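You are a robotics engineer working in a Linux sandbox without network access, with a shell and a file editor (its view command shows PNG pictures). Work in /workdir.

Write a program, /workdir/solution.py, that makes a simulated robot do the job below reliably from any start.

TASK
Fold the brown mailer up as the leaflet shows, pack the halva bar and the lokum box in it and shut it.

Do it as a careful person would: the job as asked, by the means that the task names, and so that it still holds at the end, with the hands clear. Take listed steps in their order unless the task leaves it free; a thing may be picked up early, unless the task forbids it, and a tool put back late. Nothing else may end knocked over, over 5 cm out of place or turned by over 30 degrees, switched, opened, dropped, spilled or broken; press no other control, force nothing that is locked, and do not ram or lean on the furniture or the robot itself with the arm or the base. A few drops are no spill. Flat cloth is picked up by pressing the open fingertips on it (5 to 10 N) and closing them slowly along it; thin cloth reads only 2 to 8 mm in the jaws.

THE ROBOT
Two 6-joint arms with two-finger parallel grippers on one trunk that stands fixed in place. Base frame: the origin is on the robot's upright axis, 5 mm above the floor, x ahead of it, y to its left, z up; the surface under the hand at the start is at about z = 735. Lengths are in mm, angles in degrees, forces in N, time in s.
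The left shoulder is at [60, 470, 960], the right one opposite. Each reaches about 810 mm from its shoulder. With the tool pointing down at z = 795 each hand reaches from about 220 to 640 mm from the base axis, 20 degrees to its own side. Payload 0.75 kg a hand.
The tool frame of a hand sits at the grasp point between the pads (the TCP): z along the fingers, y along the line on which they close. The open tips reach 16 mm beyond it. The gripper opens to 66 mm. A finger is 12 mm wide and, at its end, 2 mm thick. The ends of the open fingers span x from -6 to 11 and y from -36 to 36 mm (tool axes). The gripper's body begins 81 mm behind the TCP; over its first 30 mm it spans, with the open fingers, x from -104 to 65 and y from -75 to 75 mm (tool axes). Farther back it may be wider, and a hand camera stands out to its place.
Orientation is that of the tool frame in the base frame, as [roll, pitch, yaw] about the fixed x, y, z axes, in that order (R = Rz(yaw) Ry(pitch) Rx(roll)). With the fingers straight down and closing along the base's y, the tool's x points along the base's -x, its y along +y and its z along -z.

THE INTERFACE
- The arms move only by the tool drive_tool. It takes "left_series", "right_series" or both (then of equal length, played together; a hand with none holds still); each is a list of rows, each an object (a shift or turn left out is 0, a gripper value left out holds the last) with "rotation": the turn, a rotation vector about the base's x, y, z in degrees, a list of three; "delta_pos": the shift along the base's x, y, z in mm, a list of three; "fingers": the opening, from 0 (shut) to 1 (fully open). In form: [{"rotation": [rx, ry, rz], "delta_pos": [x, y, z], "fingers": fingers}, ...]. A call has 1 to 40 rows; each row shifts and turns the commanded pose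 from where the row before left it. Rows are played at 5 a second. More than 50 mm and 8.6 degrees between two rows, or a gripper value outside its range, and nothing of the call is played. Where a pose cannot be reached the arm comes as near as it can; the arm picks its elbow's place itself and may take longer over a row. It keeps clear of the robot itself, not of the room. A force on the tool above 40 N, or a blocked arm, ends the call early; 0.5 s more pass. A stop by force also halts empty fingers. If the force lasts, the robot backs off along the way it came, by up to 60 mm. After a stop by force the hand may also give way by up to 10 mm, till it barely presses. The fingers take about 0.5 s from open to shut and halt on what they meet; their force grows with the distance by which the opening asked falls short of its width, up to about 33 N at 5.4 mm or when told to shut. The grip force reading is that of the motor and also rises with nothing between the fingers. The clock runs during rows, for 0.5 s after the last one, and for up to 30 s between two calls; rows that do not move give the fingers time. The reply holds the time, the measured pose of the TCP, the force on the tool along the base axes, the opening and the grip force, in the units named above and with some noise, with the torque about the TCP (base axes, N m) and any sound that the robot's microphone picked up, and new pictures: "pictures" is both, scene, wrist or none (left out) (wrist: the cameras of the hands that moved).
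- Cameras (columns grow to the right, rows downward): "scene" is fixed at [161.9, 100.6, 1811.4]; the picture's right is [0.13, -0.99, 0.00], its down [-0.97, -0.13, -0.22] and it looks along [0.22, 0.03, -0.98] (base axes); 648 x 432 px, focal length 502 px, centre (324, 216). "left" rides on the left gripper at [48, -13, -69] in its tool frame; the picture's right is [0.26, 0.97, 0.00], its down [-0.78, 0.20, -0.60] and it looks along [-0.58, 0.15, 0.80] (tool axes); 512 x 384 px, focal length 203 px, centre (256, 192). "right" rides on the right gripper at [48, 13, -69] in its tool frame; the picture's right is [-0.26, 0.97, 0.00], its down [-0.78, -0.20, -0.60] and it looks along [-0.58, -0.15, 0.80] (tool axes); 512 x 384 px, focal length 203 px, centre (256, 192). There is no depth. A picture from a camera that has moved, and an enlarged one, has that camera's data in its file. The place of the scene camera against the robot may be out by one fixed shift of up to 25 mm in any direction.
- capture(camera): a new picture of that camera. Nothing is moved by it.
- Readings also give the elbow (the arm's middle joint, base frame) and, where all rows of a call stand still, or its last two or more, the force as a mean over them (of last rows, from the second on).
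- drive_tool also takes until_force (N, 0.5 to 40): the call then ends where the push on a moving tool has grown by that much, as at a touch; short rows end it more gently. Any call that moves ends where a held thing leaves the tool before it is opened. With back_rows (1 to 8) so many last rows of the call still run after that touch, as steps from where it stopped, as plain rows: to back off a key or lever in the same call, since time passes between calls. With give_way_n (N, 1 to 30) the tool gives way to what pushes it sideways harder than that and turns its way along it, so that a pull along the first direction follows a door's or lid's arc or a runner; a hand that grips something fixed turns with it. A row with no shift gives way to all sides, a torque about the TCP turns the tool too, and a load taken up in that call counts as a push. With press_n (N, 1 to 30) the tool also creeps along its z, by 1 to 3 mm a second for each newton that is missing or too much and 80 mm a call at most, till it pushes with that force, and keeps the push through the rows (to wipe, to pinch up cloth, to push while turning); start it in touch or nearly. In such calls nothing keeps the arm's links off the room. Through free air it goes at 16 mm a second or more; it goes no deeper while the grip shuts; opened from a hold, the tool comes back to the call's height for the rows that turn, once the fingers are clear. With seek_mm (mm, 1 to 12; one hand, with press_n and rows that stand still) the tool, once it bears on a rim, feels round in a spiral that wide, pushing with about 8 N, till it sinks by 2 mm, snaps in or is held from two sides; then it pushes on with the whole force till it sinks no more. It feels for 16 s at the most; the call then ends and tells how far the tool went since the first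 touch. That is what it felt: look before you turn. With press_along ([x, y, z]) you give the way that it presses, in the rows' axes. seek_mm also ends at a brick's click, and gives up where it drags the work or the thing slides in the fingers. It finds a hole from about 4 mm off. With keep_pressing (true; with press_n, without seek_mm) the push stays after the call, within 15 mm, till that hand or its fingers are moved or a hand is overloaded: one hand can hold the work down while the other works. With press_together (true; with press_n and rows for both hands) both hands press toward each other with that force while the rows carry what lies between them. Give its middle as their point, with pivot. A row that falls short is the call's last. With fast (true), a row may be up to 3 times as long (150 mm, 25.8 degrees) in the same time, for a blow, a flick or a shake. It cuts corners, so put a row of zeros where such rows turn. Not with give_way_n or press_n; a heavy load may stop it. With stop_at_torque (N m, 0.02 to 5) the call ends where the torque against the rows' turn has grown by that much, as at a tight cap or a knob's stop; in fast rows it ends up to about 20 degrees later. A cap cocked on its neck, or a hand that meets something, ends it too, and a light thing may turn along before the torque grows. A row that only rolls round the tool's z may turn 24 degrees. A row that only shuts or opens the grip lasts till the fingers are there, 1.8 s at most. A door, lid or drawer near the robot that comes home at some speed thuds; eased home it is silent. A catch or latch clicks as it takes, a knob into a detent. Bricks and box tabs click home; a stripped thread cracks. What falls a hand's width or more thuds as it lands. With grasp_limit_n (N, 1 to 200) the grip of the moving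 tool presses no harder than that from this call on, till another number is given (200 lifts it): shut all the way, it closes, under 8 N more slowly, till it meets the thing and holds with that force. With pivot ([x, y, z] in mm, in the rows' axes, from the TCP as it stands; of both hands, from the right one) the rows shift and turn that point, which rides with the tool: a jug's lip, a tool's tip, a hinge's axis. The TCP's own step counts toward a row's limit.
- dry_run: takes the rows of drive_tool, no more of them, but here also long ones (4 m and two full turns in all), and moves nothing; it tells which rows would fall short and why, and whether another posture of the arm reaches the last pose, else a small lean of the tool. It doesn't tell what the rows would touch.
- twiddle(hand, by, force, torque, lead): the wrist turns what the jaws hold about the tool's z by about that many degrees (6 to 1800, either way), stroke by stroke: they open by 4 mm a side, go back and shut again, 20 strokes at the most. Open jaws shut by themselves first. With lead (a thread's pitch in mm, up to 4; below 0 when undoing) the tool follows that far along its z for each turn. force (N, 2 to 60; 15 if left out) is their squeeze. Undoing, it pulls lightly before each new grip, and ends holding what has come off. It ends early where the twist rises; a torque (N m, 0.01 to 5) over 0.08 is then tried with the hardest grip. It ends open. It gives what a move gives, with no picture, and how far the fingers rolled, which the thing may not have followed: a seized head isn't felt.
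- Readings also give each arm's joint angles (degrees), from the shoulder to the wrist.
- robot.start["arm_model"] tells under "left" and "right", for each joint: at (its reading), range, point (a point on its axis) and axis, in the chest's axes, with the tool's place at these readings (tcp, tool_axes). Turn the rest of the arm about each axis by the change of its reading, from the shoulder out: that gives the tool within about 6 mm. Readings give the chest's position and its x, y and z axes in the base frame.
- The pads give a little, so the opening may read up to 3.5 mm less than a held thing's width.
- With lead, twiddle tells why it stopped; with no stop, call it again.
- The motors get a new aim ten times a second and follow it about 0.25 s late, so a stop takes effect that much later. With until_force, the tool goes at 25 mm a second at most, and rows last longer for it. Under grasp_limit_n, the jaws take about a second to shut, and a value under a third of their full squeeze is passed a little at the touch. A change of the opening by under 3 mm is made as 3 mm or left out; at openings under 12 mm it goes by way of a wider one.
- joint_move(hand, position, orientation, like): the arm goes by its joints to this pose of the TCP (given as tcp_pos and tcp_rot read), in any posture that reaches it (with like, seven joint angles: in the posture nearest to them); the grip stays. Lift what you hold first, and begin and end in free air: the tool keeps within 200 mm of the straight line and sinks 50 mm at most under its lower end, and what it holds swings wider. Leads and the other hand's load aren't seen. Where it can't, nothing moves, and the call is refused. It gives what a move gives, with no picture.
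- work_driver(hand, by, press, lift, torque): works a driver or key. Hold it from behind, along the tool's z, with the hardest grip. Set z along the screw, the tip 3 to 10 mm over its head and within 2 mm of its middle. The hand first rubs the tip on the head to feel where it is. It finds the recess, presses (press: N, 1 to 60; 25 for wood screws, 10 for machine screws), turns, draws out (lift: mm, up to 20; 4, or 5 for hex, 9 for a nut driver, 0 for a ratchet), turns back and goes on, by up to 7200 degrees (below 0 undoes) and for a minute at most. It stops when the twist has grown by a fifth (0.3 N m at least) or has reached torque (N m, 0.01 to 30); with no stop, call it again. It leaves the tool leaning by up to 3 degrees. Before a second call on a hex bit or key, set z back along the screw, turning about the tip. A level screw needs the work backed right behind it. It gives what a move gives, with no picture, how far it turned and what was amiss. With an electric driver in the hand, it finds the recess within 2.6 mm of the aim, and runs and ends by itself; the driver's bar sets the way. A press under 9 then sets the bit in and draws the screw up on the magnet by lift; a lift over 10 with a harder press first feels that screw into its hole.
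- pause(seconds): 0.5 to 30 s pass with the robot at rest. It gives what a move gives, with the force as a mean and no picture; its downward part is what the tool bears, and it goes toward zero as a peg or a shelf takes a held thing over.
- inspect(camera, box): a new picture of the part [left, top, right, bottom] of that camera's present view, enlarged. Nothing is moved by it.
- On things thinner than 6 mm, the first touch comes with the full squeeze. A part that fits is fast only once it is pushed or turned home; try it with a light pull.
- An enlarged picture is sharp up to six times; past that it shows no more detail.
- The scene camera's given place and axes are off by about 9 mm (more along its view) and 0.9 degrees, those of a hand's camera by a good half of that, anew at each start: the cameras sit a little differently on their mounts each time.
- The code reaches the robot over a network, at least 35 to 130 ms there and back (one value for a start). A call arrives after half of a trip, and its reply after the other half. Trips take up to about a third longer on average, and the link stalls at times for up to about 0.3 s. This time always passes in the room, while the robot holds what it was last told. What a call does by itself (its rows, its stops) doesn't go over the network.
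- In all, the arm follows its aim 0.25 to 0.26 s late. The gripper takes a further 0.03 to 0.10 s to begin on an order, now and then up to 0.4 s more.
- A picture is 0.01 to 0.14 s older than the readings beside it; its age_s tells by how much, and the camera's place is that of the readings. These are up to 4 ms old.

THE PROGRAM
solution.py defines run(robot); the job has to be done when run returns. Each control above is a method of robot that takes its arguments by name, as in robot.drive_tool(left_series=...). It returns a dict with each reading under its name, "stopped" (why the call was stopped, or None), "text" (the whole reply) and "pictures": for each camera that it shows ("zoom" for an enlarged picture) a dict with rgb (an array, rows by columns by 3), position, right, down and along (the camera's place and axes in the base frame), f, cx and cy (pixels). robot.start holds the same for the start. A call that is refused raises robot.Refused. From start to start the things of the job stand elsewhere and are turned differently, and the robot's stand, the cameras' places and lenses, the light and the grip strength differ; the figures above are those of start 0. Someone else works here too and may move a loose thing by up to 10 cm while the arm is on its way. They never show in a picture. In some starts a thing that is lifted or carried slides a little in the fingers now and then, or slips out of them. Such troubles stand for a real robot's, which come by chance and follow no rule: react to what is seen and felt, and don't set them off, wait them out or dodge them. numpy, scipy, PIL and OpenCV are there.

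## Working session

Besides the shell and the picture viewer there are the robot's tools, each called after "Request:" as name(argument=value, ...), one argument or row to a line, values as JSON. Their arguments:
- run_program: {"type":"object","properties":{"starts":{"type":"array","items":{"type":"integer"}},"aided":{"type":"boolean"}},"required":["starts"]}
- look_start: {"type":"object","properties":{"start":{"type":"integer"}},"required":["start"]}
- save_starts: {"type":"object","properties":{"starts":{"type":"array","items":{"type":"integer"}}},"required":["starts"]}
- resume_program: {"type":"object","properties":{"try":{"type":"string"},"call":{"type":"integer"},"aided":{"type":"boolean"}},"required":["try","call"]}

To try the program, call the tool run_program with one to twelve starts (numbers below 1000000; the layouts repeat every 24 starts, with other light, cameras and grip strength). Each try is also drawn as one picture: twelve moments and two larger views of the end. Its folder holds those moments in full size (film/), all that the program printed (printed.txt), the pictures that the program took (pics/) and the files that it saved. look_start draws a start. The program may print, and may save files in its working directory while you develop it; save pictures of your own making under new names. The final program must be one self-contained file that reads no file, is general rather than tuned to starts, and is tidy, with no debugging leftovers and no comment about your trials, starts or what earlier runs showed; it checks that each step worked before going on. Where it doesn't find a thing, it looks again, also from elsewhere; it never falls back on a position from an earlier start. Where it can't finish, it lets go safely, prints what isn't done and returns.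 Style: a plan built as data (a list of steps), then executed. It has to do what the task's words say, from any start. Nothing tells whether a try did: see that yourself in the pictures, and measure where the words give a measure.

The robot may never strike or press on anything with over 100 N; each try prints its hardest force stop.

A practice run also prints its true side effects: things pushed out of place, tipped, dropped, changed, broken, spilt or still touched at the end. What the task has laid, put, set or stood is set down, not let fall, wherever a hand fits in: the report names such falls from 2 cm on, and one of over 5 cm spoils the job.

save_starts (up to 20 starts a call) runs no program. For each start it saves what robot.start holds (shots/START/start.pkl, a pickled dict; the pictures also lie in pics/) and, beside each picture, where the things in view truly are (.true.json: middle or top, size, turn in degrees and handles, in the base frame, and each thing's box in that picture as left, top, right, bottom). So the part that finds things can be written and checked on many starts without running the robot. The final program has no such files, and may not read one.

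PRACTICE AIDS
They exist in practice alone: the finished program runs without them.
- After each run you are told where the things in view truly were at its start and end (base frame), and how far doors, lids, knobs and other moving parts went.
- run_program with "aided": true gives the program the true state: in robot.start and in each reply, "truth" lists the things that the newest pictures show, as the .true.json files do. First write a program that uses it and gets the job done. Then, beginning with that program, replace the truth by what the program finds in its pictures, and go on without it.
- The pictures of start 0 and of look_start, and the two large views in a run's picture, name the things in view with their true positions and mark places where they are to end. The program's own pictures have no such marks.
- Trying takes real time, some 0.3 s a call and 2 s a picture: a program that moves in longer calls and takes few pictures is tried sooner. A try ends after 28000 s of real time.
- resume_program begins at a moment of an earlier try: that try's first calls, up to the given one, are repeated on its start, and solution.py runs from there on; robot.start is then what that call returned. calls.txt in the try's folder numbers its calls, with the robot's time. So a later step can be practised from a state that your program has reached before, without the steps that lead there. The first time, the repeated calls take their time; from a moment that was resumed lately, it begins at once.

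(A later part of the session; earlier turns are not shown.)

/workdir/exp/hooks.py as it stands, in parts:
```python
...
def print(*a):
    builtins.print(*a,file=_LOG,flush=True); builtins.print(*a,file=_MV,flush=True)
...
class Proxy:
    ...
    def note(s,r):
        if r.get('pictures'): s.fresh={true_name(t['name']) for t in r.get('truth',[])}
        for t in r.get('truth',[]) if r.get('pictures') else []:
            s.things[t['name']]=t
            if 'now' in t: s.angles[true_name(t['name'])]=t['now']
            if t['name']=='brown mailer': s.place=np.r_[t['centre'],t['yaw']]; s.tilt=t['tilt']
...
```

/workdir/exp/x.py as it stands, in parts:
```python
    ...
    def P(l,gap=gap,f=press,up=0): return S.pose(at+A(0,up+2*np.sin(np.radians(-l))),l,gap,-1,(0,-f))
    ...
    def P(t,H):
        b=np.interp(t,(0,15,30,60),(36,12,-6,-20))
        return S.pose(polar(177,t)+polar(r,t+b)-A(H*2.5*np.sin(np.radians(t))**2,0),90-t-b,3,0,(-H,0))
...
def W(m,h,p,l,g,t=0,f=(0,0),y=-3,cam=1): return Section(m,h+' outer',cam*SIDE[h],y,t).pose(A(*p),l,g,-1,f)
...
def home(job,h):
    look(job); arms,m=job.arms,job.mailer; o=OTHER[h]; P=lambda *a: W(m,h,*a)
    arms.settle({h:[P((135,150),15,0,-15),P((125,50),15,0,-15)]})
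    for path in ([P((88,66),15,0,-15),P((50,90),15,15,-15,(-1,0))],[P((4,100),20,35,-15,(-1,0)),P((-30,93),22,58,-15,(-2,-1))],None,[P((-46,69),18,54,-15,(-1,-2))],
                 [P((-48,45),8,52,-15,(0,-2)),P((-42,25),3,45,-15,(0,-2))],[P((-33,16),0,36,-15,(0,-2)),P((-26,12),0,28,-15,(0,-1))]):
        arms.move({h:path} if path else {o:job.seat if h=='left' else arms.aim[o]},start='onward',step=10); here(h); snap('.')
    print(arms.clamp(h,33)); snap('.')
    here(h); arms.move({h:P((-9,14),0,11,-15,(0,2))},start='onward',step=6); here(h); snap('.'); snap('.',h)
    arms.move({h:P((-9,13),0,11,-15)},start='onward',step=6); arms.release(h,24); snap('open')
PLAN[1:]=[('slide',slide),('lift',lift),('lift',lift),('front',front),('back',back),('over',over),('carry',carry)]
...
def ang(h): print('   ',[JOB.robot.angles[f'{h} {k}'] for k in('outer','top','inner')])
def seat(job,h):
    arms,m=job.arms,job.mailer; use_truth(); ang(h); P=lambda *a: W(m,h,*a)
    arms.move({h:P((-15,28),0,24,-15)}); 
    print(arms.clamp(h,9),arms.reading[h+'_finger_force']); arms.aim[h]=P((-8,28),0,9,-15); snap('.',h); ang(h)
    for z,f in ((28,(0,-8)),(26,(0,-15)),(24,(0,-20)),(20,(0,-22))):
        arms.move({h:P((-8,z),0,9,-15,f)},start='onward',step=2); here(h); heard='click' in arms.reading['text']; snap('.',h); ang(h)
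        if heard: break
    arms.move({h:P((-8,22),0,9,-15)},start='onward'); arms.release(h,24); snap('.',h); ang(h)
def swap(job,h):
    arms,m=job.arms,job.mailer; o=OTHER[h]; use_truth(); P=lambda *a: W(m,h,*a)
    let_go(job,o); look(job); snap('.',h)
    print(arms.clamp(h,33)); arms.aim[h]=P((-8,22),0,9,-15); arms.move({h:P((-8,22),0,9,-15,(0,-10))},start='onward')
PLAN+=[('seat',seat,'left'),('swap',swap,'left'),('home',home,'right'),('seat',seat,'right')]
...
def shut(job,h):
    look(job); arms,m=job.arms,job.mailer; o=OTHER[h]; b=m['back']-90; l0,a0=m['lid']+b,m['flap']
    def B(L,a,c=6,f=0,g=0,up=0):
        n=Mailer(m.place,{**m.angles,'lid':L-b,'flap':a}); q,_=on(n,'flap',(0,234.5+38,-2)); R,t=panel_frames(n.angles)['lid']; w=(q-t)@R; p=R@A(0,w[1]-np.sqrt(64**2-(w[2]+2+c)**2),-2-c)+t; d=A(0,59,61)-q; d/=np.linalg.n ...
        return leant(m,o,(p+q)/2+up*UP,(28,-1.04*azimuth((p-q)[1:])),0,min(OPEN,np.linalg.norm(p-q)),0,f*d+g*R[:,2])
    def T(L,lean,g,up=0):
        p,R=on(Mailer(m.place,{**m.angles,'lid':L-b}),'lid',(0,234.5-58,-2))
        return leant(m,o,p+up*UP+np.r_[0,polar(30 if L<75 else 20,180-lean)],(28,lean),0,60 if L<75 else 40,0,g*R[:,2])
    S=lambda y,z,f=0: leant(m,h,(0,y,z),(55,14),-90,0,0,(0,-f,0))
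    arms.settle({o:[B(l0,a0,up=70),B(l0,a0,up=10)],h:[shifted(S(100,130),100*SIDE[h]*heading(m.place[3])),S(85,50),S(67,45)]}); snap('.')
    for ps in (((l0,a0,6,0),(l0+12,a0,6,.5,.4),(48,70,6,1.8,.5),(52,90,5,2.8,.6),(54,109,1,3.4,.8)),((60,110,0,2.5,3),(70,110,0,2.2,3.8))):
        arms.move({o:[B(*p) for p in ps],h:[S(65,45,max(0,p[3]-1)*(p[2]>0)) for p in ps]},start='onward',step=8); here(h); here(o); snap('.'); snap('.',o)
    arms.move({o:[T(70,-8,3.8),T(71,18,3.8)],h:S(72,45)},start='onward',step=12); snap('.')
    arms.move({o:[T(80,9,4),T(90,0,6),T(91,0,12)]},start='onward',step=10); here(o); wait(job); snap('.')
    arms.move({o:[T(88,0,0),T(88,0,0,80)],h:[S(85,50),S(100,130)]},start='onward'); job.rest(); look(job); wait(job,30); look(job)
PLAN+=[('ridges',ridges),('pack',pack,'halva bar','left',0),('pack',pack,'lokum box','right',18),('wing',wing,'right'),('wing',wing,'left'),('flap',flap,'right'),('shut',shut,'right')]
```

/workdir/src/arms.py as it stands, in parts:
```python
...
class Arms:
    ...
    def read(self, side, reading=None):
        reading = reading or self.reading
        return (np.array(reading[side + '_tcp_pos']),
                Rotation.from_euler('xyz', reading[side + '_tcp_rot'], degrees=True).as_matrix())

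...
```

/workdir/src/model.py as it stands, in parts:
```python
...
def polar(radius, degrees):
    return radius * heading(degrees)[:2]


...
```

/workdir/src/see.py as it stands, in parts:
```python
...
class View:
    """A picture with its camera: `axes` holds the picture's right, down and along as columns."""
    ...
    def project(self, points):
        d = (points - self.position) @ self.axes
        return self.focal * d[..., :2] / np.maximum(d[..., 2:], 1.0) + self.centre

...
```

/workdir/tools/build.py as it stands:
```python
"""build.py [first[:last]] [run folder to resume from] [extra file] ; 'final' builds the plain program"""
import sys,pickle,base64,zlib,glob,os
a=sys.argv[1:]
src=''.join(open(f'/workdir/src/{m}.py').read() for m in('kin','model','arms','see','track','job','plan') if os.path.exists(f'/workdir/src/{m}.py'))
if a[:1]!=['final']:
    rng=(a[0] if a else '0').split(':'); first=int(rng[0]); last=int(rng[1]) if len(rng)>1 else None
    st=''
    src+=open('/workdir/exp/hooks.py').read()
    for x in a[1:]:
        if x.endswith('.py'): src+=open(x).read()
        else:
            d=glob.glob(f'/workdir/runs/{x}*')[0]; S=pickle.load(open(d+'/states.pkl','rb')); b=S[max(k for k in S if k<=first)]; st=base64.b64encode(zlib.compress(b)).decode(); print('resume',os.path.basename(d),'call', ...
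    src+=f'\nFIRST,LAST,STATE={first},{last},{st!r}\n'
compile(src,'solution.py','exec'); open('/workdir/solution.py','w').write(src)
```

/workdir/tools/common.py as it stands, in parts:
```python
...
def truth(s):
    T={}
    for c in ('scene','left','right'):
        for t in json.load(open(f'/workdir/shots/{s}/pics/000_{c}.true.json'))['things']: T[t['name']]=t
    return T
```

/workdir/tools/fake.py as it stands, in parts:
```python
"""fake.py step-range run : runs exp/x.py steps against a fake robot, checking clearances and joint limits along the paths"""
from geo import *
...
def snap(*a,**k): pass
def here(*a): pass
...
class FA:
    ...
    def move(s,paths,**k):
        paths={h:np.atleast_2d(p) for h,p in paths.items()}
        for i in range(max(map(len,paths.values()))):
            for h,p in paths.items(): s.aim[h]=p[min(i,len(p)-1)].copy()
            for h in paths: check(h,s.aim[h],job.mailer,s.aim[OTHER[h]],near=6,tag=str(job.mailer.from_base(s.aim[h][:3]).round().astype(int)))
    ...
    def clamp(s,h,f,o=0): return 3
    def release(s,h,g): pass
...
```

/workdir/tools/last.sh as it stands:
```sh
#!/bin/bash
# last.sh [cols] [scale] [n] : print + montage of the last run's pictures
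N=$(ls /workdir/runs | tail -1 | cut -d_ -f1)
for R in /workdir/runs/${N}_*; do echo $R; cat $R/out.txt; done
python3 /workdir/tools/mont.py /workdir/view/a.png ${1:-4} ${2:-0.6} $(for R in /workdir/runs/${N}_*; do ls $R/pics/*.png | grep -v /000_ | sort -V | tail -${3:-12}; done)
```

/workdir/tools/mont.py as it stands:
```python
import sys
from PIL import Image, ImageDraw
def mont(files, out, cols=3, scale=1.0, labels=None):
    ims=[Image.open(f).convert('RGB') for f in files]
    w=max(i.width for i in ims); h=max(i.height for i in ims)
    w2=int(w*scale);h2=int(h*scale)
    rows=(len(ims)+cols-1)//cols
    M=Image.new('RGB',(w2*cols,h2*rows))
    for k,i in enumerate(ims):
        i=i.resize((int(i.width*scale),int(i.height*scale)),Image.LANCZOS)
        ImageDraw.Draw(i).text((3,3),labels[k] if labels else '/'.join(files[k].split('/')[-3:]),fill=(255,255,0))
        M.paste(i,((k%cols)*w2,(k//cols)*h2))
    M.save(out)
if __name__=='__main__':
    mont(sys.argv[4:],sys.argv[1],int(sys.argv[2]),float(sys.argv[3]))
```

View /workdir/view/a.png

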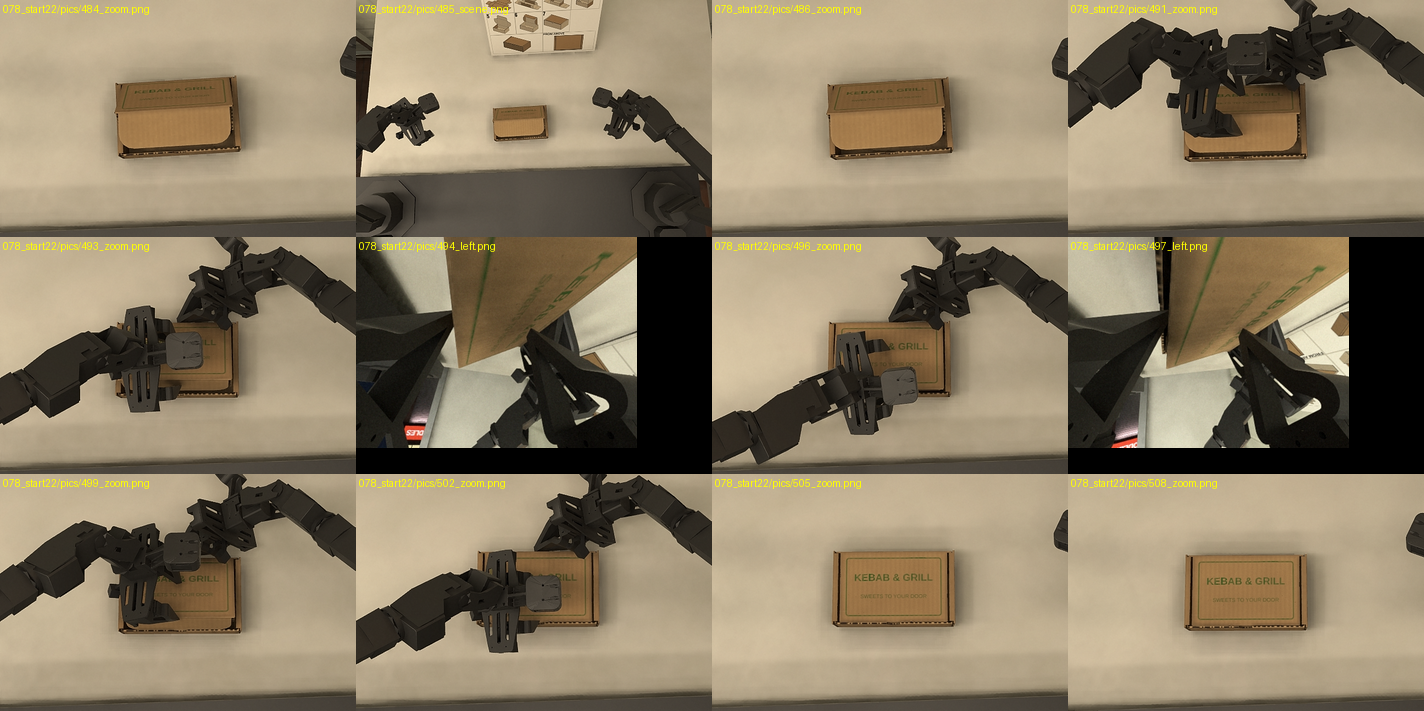

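```bash
cd /workdir; python3 - <<'E'
s=open('exp/x.py').read()
s=s.replace("polar(30 if L<75 else 20,180-lean)],(28,lean),0,60 if L<75 else 40,0,g*R[:,2])","polar(33,180-lean)],(28,lean),0,66,0,g*R[:,2])").replace("(0,234.5-58,-2))","(0,234.5-56,-2))")
s=s.replace("(60,110,0,2.5,3),(70,110,0,2.2,3.8)","(60,110,0,2.5,2),(68,110,0,2.2,2.5)").replace("T(70,-8,3.8),T(71,18,3.8)","T(72,-8,3),T(76,2,3.5)")
s=s.replace("arms.move({o:[T(80,9,4),T(90,0,6),T(91,0,12)]},start='onward',step=10)","here(o); snap('.',o); arms.move({o:T(83,8,4)},start='onward',step=10); here(o); snap('.',o); arms.move({o:[T(90,10,5),T(91,10,10)]},start='onward',step=10)").replace("T(88,0,0),T(88,0,0,80)","T(88,10,0),T(88,10,0,80)").replace("S(67,45)","S(70,48)").replace("S(65,45,","S(68,48,").replace("S(72,45)","S(74,48)").replace("(55,14),-90","(55,18),-90")
open('exp/x.py','w').write(s)
E
python3 tools/build.py 24 075 exp/x.py
```

```text
resume 075_start22 call 419
```

Request:
resume_program(
  try="075_start22",
  call=419,
  aided=true,
)

```text
start 22: the program ran to its end; ended at 915 s after 25 calls; force stops 0; side effects: none; picture: runs/079_start22/film.png
truly, at the start (base frame, mm): brown mailer middle [330.0, -123.0, 743.0], turned -112.0 degrees; halva bar middle [325.0, 365.0, 750.0], turned 23.0 degrees; brown mailer inside top [333.0, -125.0, 744.0], turned -112.0 degrees; lokum box middle [337.0, -503.0, 751.0], turned -94.0 degrees; brown mailer left outer wall middle [378.0, -4.0, 743.0], turned to -0.0 degrees (shut 90.0, open 0.0); brown mailer left wall top middle [391.0, 28.0, 743.0], turned to 0.0 degrees (shut 90.0, open 0.0); brown mailer left front ear middle [294.0, 22.0, 743.0], turned to -0.0 degrees (shut 90.0, open 0.0); brown mailer left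 inner wall middle [404.0, 59.0, 743.0], turned to 0.0 degrees (shut 90.0, open 0.0); brown mailer right lid wing middle [453.0, -292.0, 743.0], turned to 0.0 degrees (shut 90.0, open 0.0); brown mailer right back ear middle [365.0, -269.0, 743.0], turned to 0.0 degrees (shut 90.0, open 0.0); brown mailer left back ear middle [457.0, -44.0, 743.0], turned to 0.0 degrees (shut 90.0, open 0.0); brown mailer right outer wall middle [281.0, -242.0, 743.0], turned to -0.0 degrees (shut 90.0, open 0.0); brown mailer right wall top middle [268.0, -274.0, 743.0], turned to 0.0 degrees (shut 90.0, open 0.0); brown mailer lid middle [494.0, -190.0, 743.0], turned to -0.0 degrees (shut 90.0, open 0.0); brown mailer front wall middle [247.0, -89.0, 743.0], turned to 0.0 degrees (shut 90.0, open 0.0); brown mailer back wall middle [413.0, -157.0, 743.0], turned to -0.0 degrees (shut 90.0, open 0.0)
truly, at the end (base frame, mm): brown mailer left wall top middle [349.0, 96.0, 804.0], turned to 85.3 degrees (shut 90.0, open 0.0); brown mailer right wall top middle [353.0, -94.0, 804.0], turned to 84.4 degrees (shut 90.0, open 0.0); brown mailer left outer wall middle [349.0, 100.0, 773.0], turned to 89.6 degrees (shut 90.0, open 0.0); brown mailer right outer wall middle [353.0, -97.0, 773.0], turned to 89.6 degrees (shut 90.0, open 0.0); brown mailer left inner wall middle [349.0, 93.0, 774.0], turned to 94.0 degrees (shut 90.0, open 0.0); brown mailer left lid wing middle [350.0, 87.0, 779.0], turned to 92.0 degrees (shut 90.0, open 0.0); brown mailer right inner wall middle [353.0, -90.0, 774.0], turned to 94.9 degrees (shut 90.0, open 0.0); brown mailer right lid wing middle [354.0, -86.0, 779.0], turned to 90.4 degrees (shut 90.0, open 0.0); brown mailer lid middle [352.0, 1.0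, 801.0], turned to 91.5 degrees (shut 90.0, open 0.0); brown mailer tuck flap middle [295.0, 0.0, 772.0], turned to 88.0 degrees (shut 90.0, open 0.0); brown mailer front wall middle [292.0, 0.0, 773.0], turned to 89.3 degrees (shut 90.0, open 0.0); brown mailer back wall middle [410.0, 3.0, 773.0], turned to 90.8 degrees (shut 90.0, open 0.0)
truly, parts that move: brown mailer left outer wall turns from 90 (shut) to 0 (open) degrees: -0 at the start, -0 to 89.6 on the way, 89.6 at the end; brown mailer left wall top turns from 90 (shut) to 0 (open) degrees: 0 at the start, 0 to 85.3 on the way, 85.3 at the end; brown mailer left front ear turns from 90 (shut) to 0 (open) degrees: -0 at the start, -0 to -0 on the way, -0 at the end; brown mailer left inner wall turns from 90 (shut) to 0 (open) degrees: 0 at the start, 0 to 94 on the way, 94 at the end; brown mailer right lid wing turns from 90 (shut) to 0 (open) degrees: 0 at the start, 0 to 90.4 on the way, 90.4 at the end; brown mailer right back ear turns from 90 (shut) to 0 (open) degrees: 0 at the start, 0 to 0 on the way, 0 at the end; brown mailer left back ear turns from 90 (shut) to 0 (open) degrees: 0 at the start, 0 to 0 on the way, 0 at the end; brown mailer right outer wall turns from 90 (shut) to 0 (open) degrees: -0 at the start, -0 to 89.6 on the way, 89.6 at the end
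```

```bash
cd /workdir; tools/last.sh 4 0.55 12
```

```text
/workdir/runs/079_start22
== 24 shut (call 420, 850.6 s)
421   TRUE  [355.   4. 743. -89.]  front=90 back=91 lid=32 flap=56 LfEa=90? LbEa=90? LWi=92 LOu=90 LTo=85 LIn=94 RfEa=90? RbEa=90? RWi=90 ROu=90 RTo=84 RIn=95
425   TRUE . [355.   4. 743. -89.]  front=90 back=91?
      r [ 0.2 67.6 48.7] e [ 0.2 -0.4  0.7] [ 0.1 -0.5] F [-6.7 11.4 -6.3] w 0.0
      l [  1.  -16.7  96. ] e [ 1.  -0.7  2.3] [-0.5  0.1] F [-7.6 -8.9  3.7] w 63.6
427   TRUE . [356.   2. 743. -88.]  front=90 back=91 lid=53 flap=106
428   TRUE . [356.   2. 743. -88.]  front=90 back=91
      r [-0.2 67.5 49.3] e [-0.2 -0.5  1.3] [ 0.3 -0.4] F [-0.2  1.9 -2.9] w 0.0
      l [  1.  -19.8  75.6] e [1.  1.  1.4] [-0.7  0.2] F [7.4 4.5 0.4] w 64.0
430   TRUE . [356.   2. 743. -88.]  front=90 back=91 lid=67 flap=110
431   TRUE . [356.   2. 743. -88.]  front=90 back=91
433   TRUE . [351.   1. 743. -89.]  front=89 back=91 lid=74 flap=101
      l [ -0.5 -30.5  79.4] e [-0.5  1.1  1.1] [-0.3 -0.1] F [-6.2 -4.1  4. ] w 66.0
434   TRUE . [351.   1. 743. -89.]  front=89 back=91
      l [ -1.2 -31.8  74.2] e [-1.2  1.  -0.5] [-0.  -0.4] F [-7.5 -4.9  5.1] w 66.0
436   TRUE . [351.   1. 743. -89.]  front=89 back=91 lid=84 flap=95
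      l [ -1.7 -31.   68.4] e [-1.7  2.3  0.7] [-0.1 -0.1] F [-6.5 -5.  14.9] w 65.3
439   TRUE . [351.   1. 743. -89.]  front=89 back=91 lid=92 flap=88
442   TRUE  [351.   1. 743. -89.]  front=89 back=91 lid=92 flap=88 LfEa=90? LbEa=90? LWi=92 LOu=90 LTo=85 LIn=94 RfEa=90? RbEa=90? RWi=90 ROu=90 RTo=84 RIn=95
444   TRUE  [351.   1. 743. -89.]  front=89 back=91 lid=92 flap=88 LfEa=90? LbEa=90? LWi=92 LOu=90 LTo=85 LIn=94 RfEa=90? RbEa=90? RWi=90 ROu=90 RTo=84 RIn=95
end 444 914.5
```

```bash
cd /workdir; cp exp/x.py exp/x_79.py; cat tools/common.py; cat > tools/lay.py <<'E'
from geo import *
import json
ims=[]
for k in range(24):
    st=pickle.load(open(f'/workdir/shots/{k}/start.pkl','rb')); v=View('scene',st['pictures']['scene'],None)
    X,Y=np.meshgrid(np.arange(850,50,-4.),np.arange(800,-800,-4.),indexing='ij'); p=v.project(np.stack([X,Y,0*X+738],-1)).astype(np.float32)
    im=cv2.remap(v.rgb,p[...,0],p[...,1],cv2.INTER_LINEAR)
    for y in(-500,500): cv2.circle(im,(int((800-y)/4),int((850-330)/4)),3,(0,0,255),-1)
    cv2.putText(im,str(k),(5,15),0,.5,(255,255,0)); ims.append(im)
Image.fromarray(np.vstack([np.hstack(ims[i:i+4]) for i in range(0,24,4)])).save('view/a.png')
E
python3 tools/lay.py
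```

```text
import sys,json,glob,pickle,os; sys.path.insert(0,'/workdir/src')
import numpy as np, cv2
from PIL import Image
np.set_printoptions(suppress=True,precision=2,linewidth=220)
def loadpic(f):
    c={k:(np.array(v) if isinstance(v,list) else v) for k,v in json.load(open(f[:-4]+'.json')).items()}
    c['rgb']=np.array(Image.open(f).convert('RGB')); return c
def proj(c,p):
    d=p-c['position']; z=d@c['along']; return np.stack([c['cx']+c['f']*(d@c['right'])/z,c['cy']+c['f']*(d@c['down'])/z],-1)
def truth(s):
    T={}
    for c in ('scene','left','right'):
        for t in json.load(open(f'/workdir/shots/{s}/pics/000_{c}.true.json'))['things']: T[t['name']]=t
    return T
```

View /workdir/view/a.png

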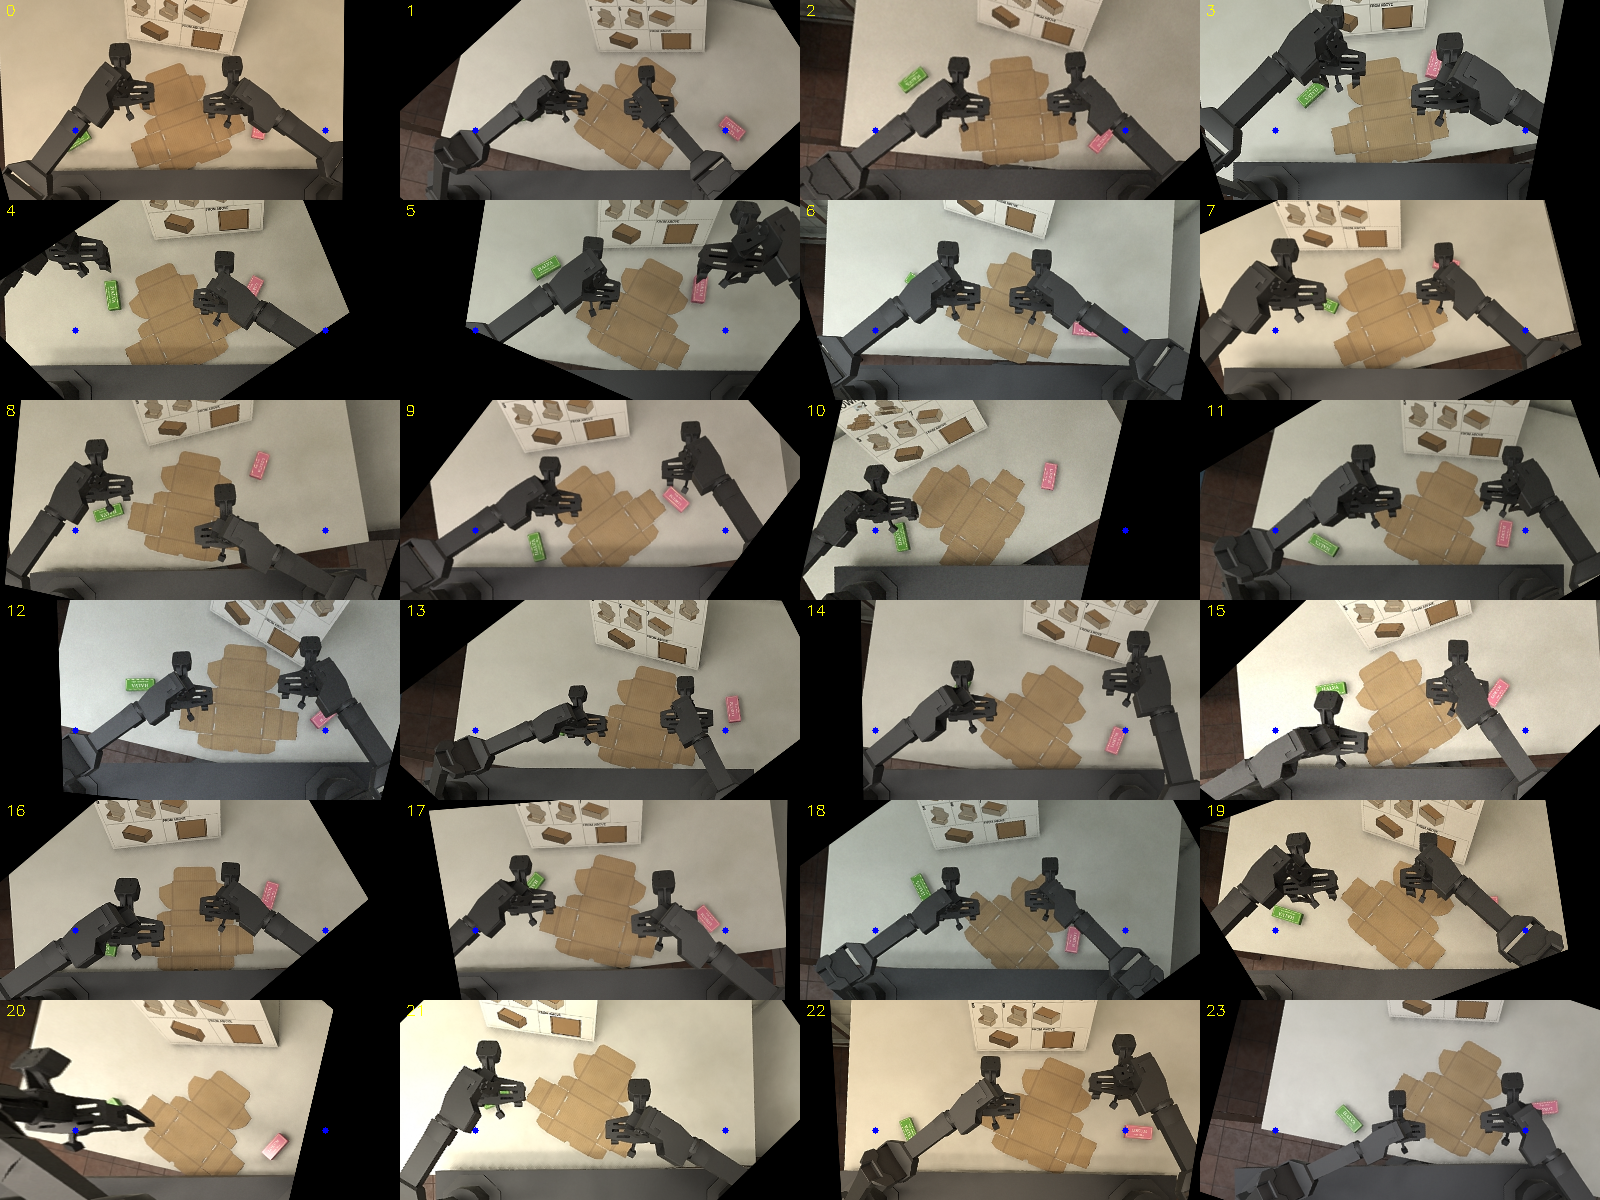

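```bash
cd /workdir; cat > tools/lay2.py <<'E'
from geo import *
for k in range(24):
    st=pickle.load(open(f'/workdir/shots/{k}/start.pkl','rb')); c=st['pictures']['scene']; T=truth(k)
    f=lambda n: (np.array(T[n]['centre'][:2]).astype(int).tolist(),int(T[n]['yaw'])) if n in T else None
    print(k,np.array(c['position']).astype(int),int(c['f']),c['rgb'].shape[:2],int(st['pictures']['left']['f']),f('brown mailer'),f('halva bar'),f('lokum box'),f('leaflet'))
print([truth(k)['leaflet'] for k in range(24) if 'leaflet' in truth(k)][0])
print(json.load(open(glob.glob('/workdir/runs/061_start46/pics/000_scene.json')[0])))
E
python3 tools/lay2.py
```

```text
0 [ 161  100 1811] 502 (432, 648) 203 ([311, 45], -70) ([298, 487], -60) ([349, -238], -11) None
1 [  54 -348 2114] 593 (432, 648) 203 ([358, -83], -125) ([407, 285], 101) ([347, -527], -129) None
2 [ 184  -69 1781] 301 (432, 648) 203 ([323, -53], -84) ([522, 353], 127) ([292, -372], 141) None
3 [  62   91 1644] 452 (432, 648) 203 ([310, 43], -81) ([455, 352], 133) ([572, -127], 166) None
4 [ 131 -133 1702] 542 (432, 648) 203 ([285, 64], -66) ([450, 333], -173) ([468, -207], 153) None
5 [  90   66 1680] 528 (432, 648) 203 ([339, -117], -117) ([584, 223], -60) ([501, -375], 172) None
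6 [ 134  -34 1715] 424 (432, 648) 203 ([345, -1], -113) ([502, 328], 56) ([325, -337], 85) None
7 [ 208  -31 1723] 445 (432, 648) 203 ([323, 25], -66) ([430, 289], 66) ([589, -190], -105) None
8 [ 268   13 1743] 422 (432, 648) 203 ([344, 45], -102) ([400, 346], 107) ([578, -242], 160) None
9 [ 169 -145 1729] 391 (432, 648) 203 ([308, -51], -52) ([256, 249], 15) ([442, -298], 47) None
10 [ 251 -251 1894] 505 (432, 648) 203 ([340, 82], -35) ([287, 400], 12) ([521, -186], 170) None
11 [  72 -136 1762] 406 (432, 648) 203 ([306, -120], -116) ([265, 288], 59) ([306, -413], -10) None
12 [ 200  -93 1807] 518 (432, 648) 203 ([337, -137], -96) ([476, 238], 90) ([354, -462], 130) None
13 [   3 -399 2064] 593 (432, 648) 203 ([305, -168], -103) ([376, 143], -14) ([426, -535], 8) None
14 [ 257 -201 1729] 423 (432, 648) 203 ([301, -107], -124) ([475, 153], 151) ([282, -451], -21) None
15 [ 289 -259 1746] 394 (432, 648) 203 ([338, -48], -58) ([470, 269], -81) ([457, -362], -35) None
16 [ 185  -48 1757] 470 (432, 648) 203 ([293, -2], -90) ([266, 358], -101) ([466, -291], -17) None
17 [ 232  -81 1777] 503 (432, 648) 203 ([323, 16], -105) ([497, 271], 141) ([364, -399], 40) None
18 [ 102 -133 2113] 510 (432, 648) 203 ([304, -37], -132) ([499, 308], 27) ([299, -291], 172) None
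19 [  83 -113 1786] 542 (432, 648) 203 ([362, 21], -130) ([399, 430], 72) ([414, -365], -177) None
20 [ 248 -667 1490] 448 (432, 648) 203 ([313, 22], -127) ([425, 334], -53) ([284, -313], -42) None
21 [ 217   33 1778] 334 (432, 648) 203 ([377, 78], -120) ([450, 408], -70) ([309, -241], 91) None
22 [ 188  -60 1840] 499 (432, 648) 203 ([330, -123], -112) ([325, 365], 23) ([337, -503], -94) None
23 [ 266 -124 1819] 394 (432, 648) 203 ([367, -173], -121) ([356, 205], -138) ([384, -544], 95) NoneTraceback (most recent call last):
  File "/workdir/tools/lay2.py", line 6, in <module>
    print([truth(k)['leaflet'] for k in range(24) if 'leaflet' in truth(k)][0])
          ~~~~~~~~~~~~~~~~~~~~~~~~~~~~~~~~~~~~~~~~~~~~~~~~~~~~~~~~~~~~~~~~~^^^
IndexError: list index out of range
```

```bash
cd /workdir; cat runs/061_start46/pics/000_scene.json | tr -d ' \n' | cut -c1-300; echo; python3 tools/mont.py view/a.png 2 0.9 shots/20/pics/000_scene.png shots/10/pics/000_scene.png; grep -n "TRUE\|==" runs/063_start22/out.txt | cut -c1-140 | head -30; grep -n "TRUE\|==" runs/062_start22/out.txt | cut -c1-140 | head -30
```

```text
{"position":[171.3,-110.2,1844.7],"right":[0.1981,-0.9802,0.0],"down":[-0.9605,-0.1942,-0.1993],"along":[0.1953,0.0395,-0.9799],"f":508.0,"cx":324.0,"cy":216.0,"age_s":0.087}

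1:== 10 raise (call 187, 440.5 s)
2:188   TRUE  [357.   0. 743. -90.]  front=81? back=66? flap=-3? LfEa=89 LbEa=84 RfEa=88 RbEa=85
4:193   TRUE lifted [364.  38. 767. -90.] tilt24 front=64 back=65
5:197   TRUE under [364.  43. 766. -91.] tilt22 front=67 back=65 ROu=5 RTo=6 RIn=6
7:199   TRUE down [362.  42. 743. -89.]  front=90 back=65 ROu=15 RTo=8
9:201   TRUE . [364.  43. 743. -87.]  front=90 back=65 RbEa=89 ROu=88
10:203   TRUE . [363.  44. 743. -89.]  front=90 back=64 RbEa=85 ROu=42 RTo=4 RIn=1
11:== 11 raise (call 206, 479.9 s)
12:207   TRUE  [363.  44. 743. -89.]  front=90? back=64? LfEa=89 LbEa=84 RfEa=88 RbEa=85 ROu=42 RTo=4
14:212   TRUE lifted [365. -36. 767. -90.] tilt24 front=65 back=64
15:216   TRUE under [366. -41. 766. -89.] tilt22 front=67 back=64 LOu=5 LTo=6 LIn=6
17:218   TRUE down [364. -38. 743. -91.]  front=90 back=64 LOu=15 LTo=9 LIn=8
19:220   TRUE . [364. -38. 743. -91.]  front=90 back=64 LbEa=90 LOu=90 LTo=7 LIn=6
20:222   TRUE . [365. -39. 743. -91.]  front=90 back=64 LbEa=84 LOu=43 LTo=1 LIn=1
21:== 12 grip (call 225, 518.6 s)
22:226   TRUE  [365. -39. 743. -91.]  front=90? back=64? LfEa=89 LbEa=84 LOu=43 RfEa=88 RbEa=85 ROu=42 RTo=4
25:232   TRUE seated [364. -42. 743. -92.]  front=85 back=92 LbEa=88 ROu=22
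26:== 13 nudge (call 232, 530.3 s)
27:235   TRUE in [363. -42. 743. -91.]  front=92 back=92
28:238   TRUE  [363. -42. 743. -91.]  front=85 back=92 LfEa=89 LbEa=88 LOu=42? RfEa=87 RbEa=86 ROu=22 RTo=4
29:== 14 home (call 238, 540.7 s)
30:239   TRUE  [363. -42. 743. -91.]  front=85 back=92 LfEa=89 LbEa=88 LOu=42? RfEa=87 RbEa=86 ROu=22 RTo=4
32:243   TRUE . [362. -42. 744. -91.] tilt1 front=85? back=92? LOu=66 LTo=4 LIn=4 RbEa=87
35:245   TRUE fail [381. -80. 746. -90.] tilt2 front=85? back=92 LOu=61 LTo=9 LIn=9 RfEa=90 RbEa=91 ROu=31
1:== 6 over (call 132, 277.5 s)
2:133   TRUE  [ 350.  -33.  744. -171.] tilt1 front=85 back=51 flap=-3
3:135   TRUE under [ 349.  -33.  744. -171.] tilt1 front=85 back=55
5:137   TRUE 128 [ 347.  -32.  744. -171.] tilt1 front=55 back=126 lid=2
6:140   TRUE free [ 350.  -31.  745. -172.] tilt1 front=89 back=70
7:== 7 carry (call 141, 302.9 s)
8:146   TRUE  [358.   1. 743. -90.]  front=89? back=70?
9:== 8 ears (call 146, 317.7 s)
10:147   TRUE  [358.   1. 743. -90.]  front=89? back=70?
12:155   TRUE 151 [358.   0. 743. -90.]  front=84 back=68 LbEa=142
13:157   TRUE rest [358.   0. 743. -90.]  front=84 back=67 LbEa=84
14:162   TRUE 151 [358.   0. 743. -90.]  front=82 back=67 LfEa=149
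15:164   TRUE rest [358.   0. 743. -90.]  front=81 back=67 LfEa=89
16:== 9 ears (call 166, 379.1 s)
17:167   TRUE  [358.   0. 743. -90.]  front=81? back=67? LfEa=89 LbEa=84
19:175   TRUE 151 [358.   0. 743. -90.]  front=81 back=68 RbEa=143
20:177   TRUE rest [358.   0. 743. -90.]  front=81 back=66 RbEa=85
21:182   TRUE 151 [358.   0. 743. -90.]  front=81 back=66 RfEa=148
22:184   TRUE rest [358.   0. 743. -90.]  front=81 back=66 RfEa=88
23:== 10 grip (call 186, 440.5 s)
24:187   TRUE  [357.   0. 743. -90.]  front=81? back=66? LfEa=89 LbEa=84 RfEa=88 RbEa=85
26:== 11 raise (call 190, 449.3 s)
28:192   TRUE lifted [369.  -6. 764. -79.] tilt14 front=81 back=67 LbEa=79
29:196   TRUE under [370.  -6. 764. -78.] tilt13 front=81? back=67
31:198   TRUE seated [377. -10. 743. -79.]  front=81? back=87
33:200   TRUE . [377. -10. 743. -79.]  front=81? back=87
34:202   TRUE . [377. -10. 743. -79.]  front=81 back=87
35:== 12 let go (call 202, 467.6 s)
36:== 13 grip (call 206, 479.2 s)
37:207   TRUE  [376. -10. 743. -79.]  front=81? back=87? LfEa=89 LbEa=80 RfEa=88 RbEa=85
```

View /workdir/view/a.png

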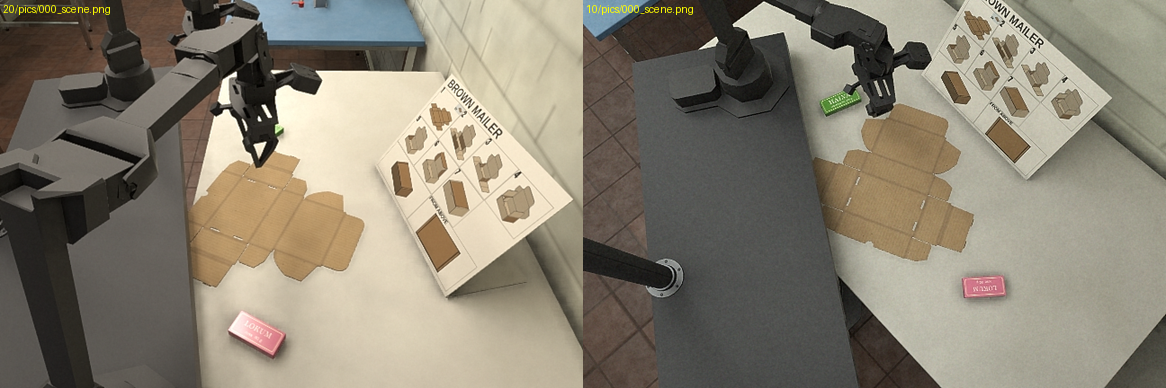

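```bash
cd /workdir; df -h . | tail -1; python3 - <<'E'
s=open('exp/x.py').read()
s=s.replace("; arms.release(h,24); snap('open')","")
i=s.index('def seat(job,h):'); j=s.index("def swap(")
s=s[:i]+'''def seat(job,h):
    arms,m=job.arms,job.mailer; ang(h); P=lambda *a: W(m,h,*a)
    print(arms.clamp(h,33,arms.reading[h+'_width']-.2),arms.reading[h+'_finger_force']); snap('.',h); ang(h)
    for z,f in ((13,(0,-8)),(13,(0,-15)),(12,(0,-21))):
        arms.move({h:P((-9,z),0,11,-15,f)},start='onward',step=2); here(h); heard='click' in arms.reading['text']; snap('.',h); ang(h)
        if heard: break
    arms.move({h:P((-9,12),0,11,-15,(0,-4))},start='onward'); arms.release(h,24); snap('.',h); ang(h)
'''+s[j:]
s=s.replace("arms.aim[h]=P((-8,22),0,9,-15); arms.move({h:P((-8,22),0,9,-15,(0,-10))}","arms.aim[h]=P((-8,12),0,9,-15); arms.move({h:P((-8,12),0,9,-15,(0,-10))}")
open('exp/x.py','w').write(s)
E
python3 tools/build.py 13:18 074 exp/x.py
```

```text
/dev/vda        252G  2.2G   79G   3% /
resume 074_start22 call 233
```

Request:
resume_program(
  try="074_start22",
  call=233,
  aided=true,
)

```text
start 22: the program ran to its end; ended at 611 s after 73 calls; force stops 0; side effects: sweet box left side is still touched; sweet box left inner is still touched; picture: runs/080_start22/film.png
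truly, at the start (base frame, mm): brown mailer middle [330.0, -123.0, 743.0], turned -112.0 degrees; halva bar middle [325.0, 365.0, 750.0], turned 23.0 degrees; brown mailer inside top [333.0, -125.0, 744.0], turned -112.0 degrees; lokum box middle [337.0, -503.0, 751.0], turned -94.0 degrees; brown mailer left outer wall middle [378.0, -4.0, 743.0], turned to -0.0 degrees (shut 90.0, open 0.0); brown mailer left wall top middle [391.0, 28.0, 743.0], turned to 0.0 degrees (shut 90.0, open 0.0); brown mailer left front ear middle [294.0, 22.0, 743.0], turned to -0.0 degrees (shut 90.0, open 0.0); brown mailer left inner wall middle [404.0, 59.0, 743.0], turned to 0.0 degrees (shut 90.0, open 0.0); brown mailer right lid wing middle [453.0, -292.0, 743.0], turned to 0.0 degrees (shut 90.0, open 0.0); brown mailer right back ear middle [365.0, -269.0, 743.0], turned to 0.0 degrees (shut 90.0, open 0.0); brown mailer left back ear middle [457.0, -44.0, 743.0], turned to 0.0 degrees (shut 90.0, open 0.0); brown mailer right outer wall middle [281.0, -242.0, 743.0], turned to -0.0 degrees (shut 90.0, open 0.0); brown mailer right wall top middle [268.0, -274.0, 743.0], turned to 0.0 degrees (shut 90.0, open 0.0); brown mailer lid middle [494.0, -190.0, 743.0], turned to -0.0 degrees (shut 90.0, open 0.0); brown mailer front wall middle [247.0, -89.0, 743.0], turned to 0.0 degrees (shut 90.0, open 0.0); brown mailer back wall middle [413.0, -157.0, 743.0], turned to -0.0 degrees (shut 90.0, open 0.0)
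truly, at the end (base frame, mm): brown mailer middle [360.0, -40.0, 743.0], turned -86.0 degrees; halva bar middle [325.0, 365.0, 750.0], turned 23.0 degrees; brown mailer inside top [364.0, -40.0, 744.0], turned -86.0 degrees; lokum box middle [337.0, -503.0, 751.0], turned -94.0 degrees; brown mailer left outer wall middle [354.0, 58.0, 773.0], turned to 89.9 degrees (shut 90.0, open 0.0); brown mailer left inner wall middle [354.0, 52.0, 775.0], turned to 98.9 degrees (shut 90.0, open 0.0); brown mailer right outer wall middle [366.0, -138.0, 773.0], turned to 89.9 degrees (shut 90.0, open 0.0); brown mailer right inner wall middle [366.0, -131.0, 776.0], turned to 109.0 degrees (shut 90.0, open 0.0); brown mailer right front ear middle [332.0, -137.0, 773.0], turned to 89.6 degrees (shut 90.0, open 0.0); brown mailer left wall top middle [354.0, 55.0, 804.0], turned to 81.5 degrees (shut 90.0, open 0.0); brown mailer right wall top middle [366.0, -135.0, 805.0], turned to 69.5 degrees (shut 90.0, open 0.0); brown mailer front wall middle [300.0, -44.0, 773.0], turned to 87.2 degrees (shut 90.0, open 0.0); brown mailer left lid wing middle [411.0, 73.0, 862.0], turned to 0.6 degrees (shut 90.0, open 0.0); brown mailer back wall middle [419.0, -36.0, 773.0], turned to 90.1 degrees (shut 90.0, open 0.0); brown mailer right lid wing middle [425.0, -146.0, 862.0], turned to 0.4 degrees (shut 90.0, open 0.0); brown mailer lid middle [418.0, -36.0, 861.0], turned to 0.6 degrees (shut 90.0, open 0.0)
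truly, parts that move: brown mailer left outer wall turns from 90 (shut) to 0 (open) degrees: -0 at the start, -0 to 90.8 on the way, 89.9 at the end; brown mailer left wall top turns from 90 (shut) to 0 (open) degrees: 0 at the start, 0 to 98.9 on the way, 81.5 at the end; brown mailer left front ear turns from 90 (shut) to 0 (open) degrees: -0 at the start, -0 to 95.5 on the way, 89.6 at the end; brown mailer left inner wall turns from 90 (shut) to 0 (open) degrees: 0 at the start, 0 to 109.9 on the way, 98.9 at the end; brown mailer right lid wing turns from 90 (shut) to 0 (open) degrees: 0 at the start, 0 to 0.4 on the way, 0.4 at the end; brown mailer right back ear turns from 90 (shut) to 0 (open) degrees: 0 at the start, 0 to 90 on the way, 89.6 at the end; brown mailer left back ear turns from 90 (shut) to 0 (open) degrees: 0 at the start, 0 to 93.3 on the way, 89.6 at the end; brown mailer right outer wall turns from 90 (shut) to 0 (open) degrees: -0 at the start, -0 to 90.4 on the way, 89.9 at the end
```

```bash
cd /workdir; tools/last.sh 4 0.55 12 | awk '/seat/{p=1} /swap/{p=0} p||/!|FAIL/||/^[0-9.]+$/'
```

```text
22.9
== 14 seat (call 255, 554.0 s)
    [90.0, 70.2, 109.9]
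8.6 13.3
257   TRUE . [360. -44. 743. -89.]  front=86? back=90
    [90.0, 70.6, 109.4]
      l [-88.   -1.6  17.5] e [1.2 1.4 4.5] [-0.8 -0.2] F [1.2 1.5 6.2] w 8.6
259   TRUE . [360. -44. 743. -89.]  front=86? back=90
    [89.9, 70.9, 109.2]
      l [-88.   -1.6  17.5] e [1.2 1.4 4.5] [-0.8 -0.2] F [ 1.4  1.1 10.8] w 8.6
261   TRUE . [360. -44. 743. -89.]  front=86? back=90
    [89.9, 71.4, 108.7]
   ! 262 ['heard: click, click']
      l [-88.   -1.7  16.4] e [1.2 1.3 4.4] [-0.8 -0.1] F [ 4.5  2.5 18.5] w 8.7
263   TRUE . [360. -44. 743. -89.]  front=86? back=90 LTo=81 LIn=100
    [89.7, 80.6, 99.8]
266   TRUE . [360. -44. 743. -89.]  front=86? back=90
    [89.6, 80.5, 98.7]
8.3
23.1
== 17 seat (call 295, 601.7 s)
    [90.0, 70.4, 109.7]
8.2 29.9
297   TRUE . [360. -40. 743. -86.]  front=87 back=90?
    [90.0, 70.5, 109.6]
      r [89.2 -1.2 14.7] e [-0.   1.8  1.7] [ 0.6 -0.3] F [-1.6  0.2  6.6] w 8.2
299   TRUE . [360. -40. 743. -86.]  front=87 back=90?
    [90.0, 70.5, 109.7]
      r [89.2 -1.3 14.6] e [-0.   1.7  1.6] [ 0.6 -0.3] F [-3.6  3.4  9. ] w 8.2
301   TRUE . [360. -40. 743. -86.]  front=87 back=90?
    [90.0, 70.5, 109.6]
      r [89.1 -1.3 14.6] e [-0.1  1.7  2.6] [ 0.6 -0.3] F [-3.3  1.7 18. ] w 8.2
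303   TRUE . [360. -40. 743. -86.]  front=87 back=90?
    [90.0, 70.5, 109.6]
306   TRUE . [360. -40. 743. -86.]  front=87 back=90
    [89.9, 69.5, 109.0]
end 306 611.1
```

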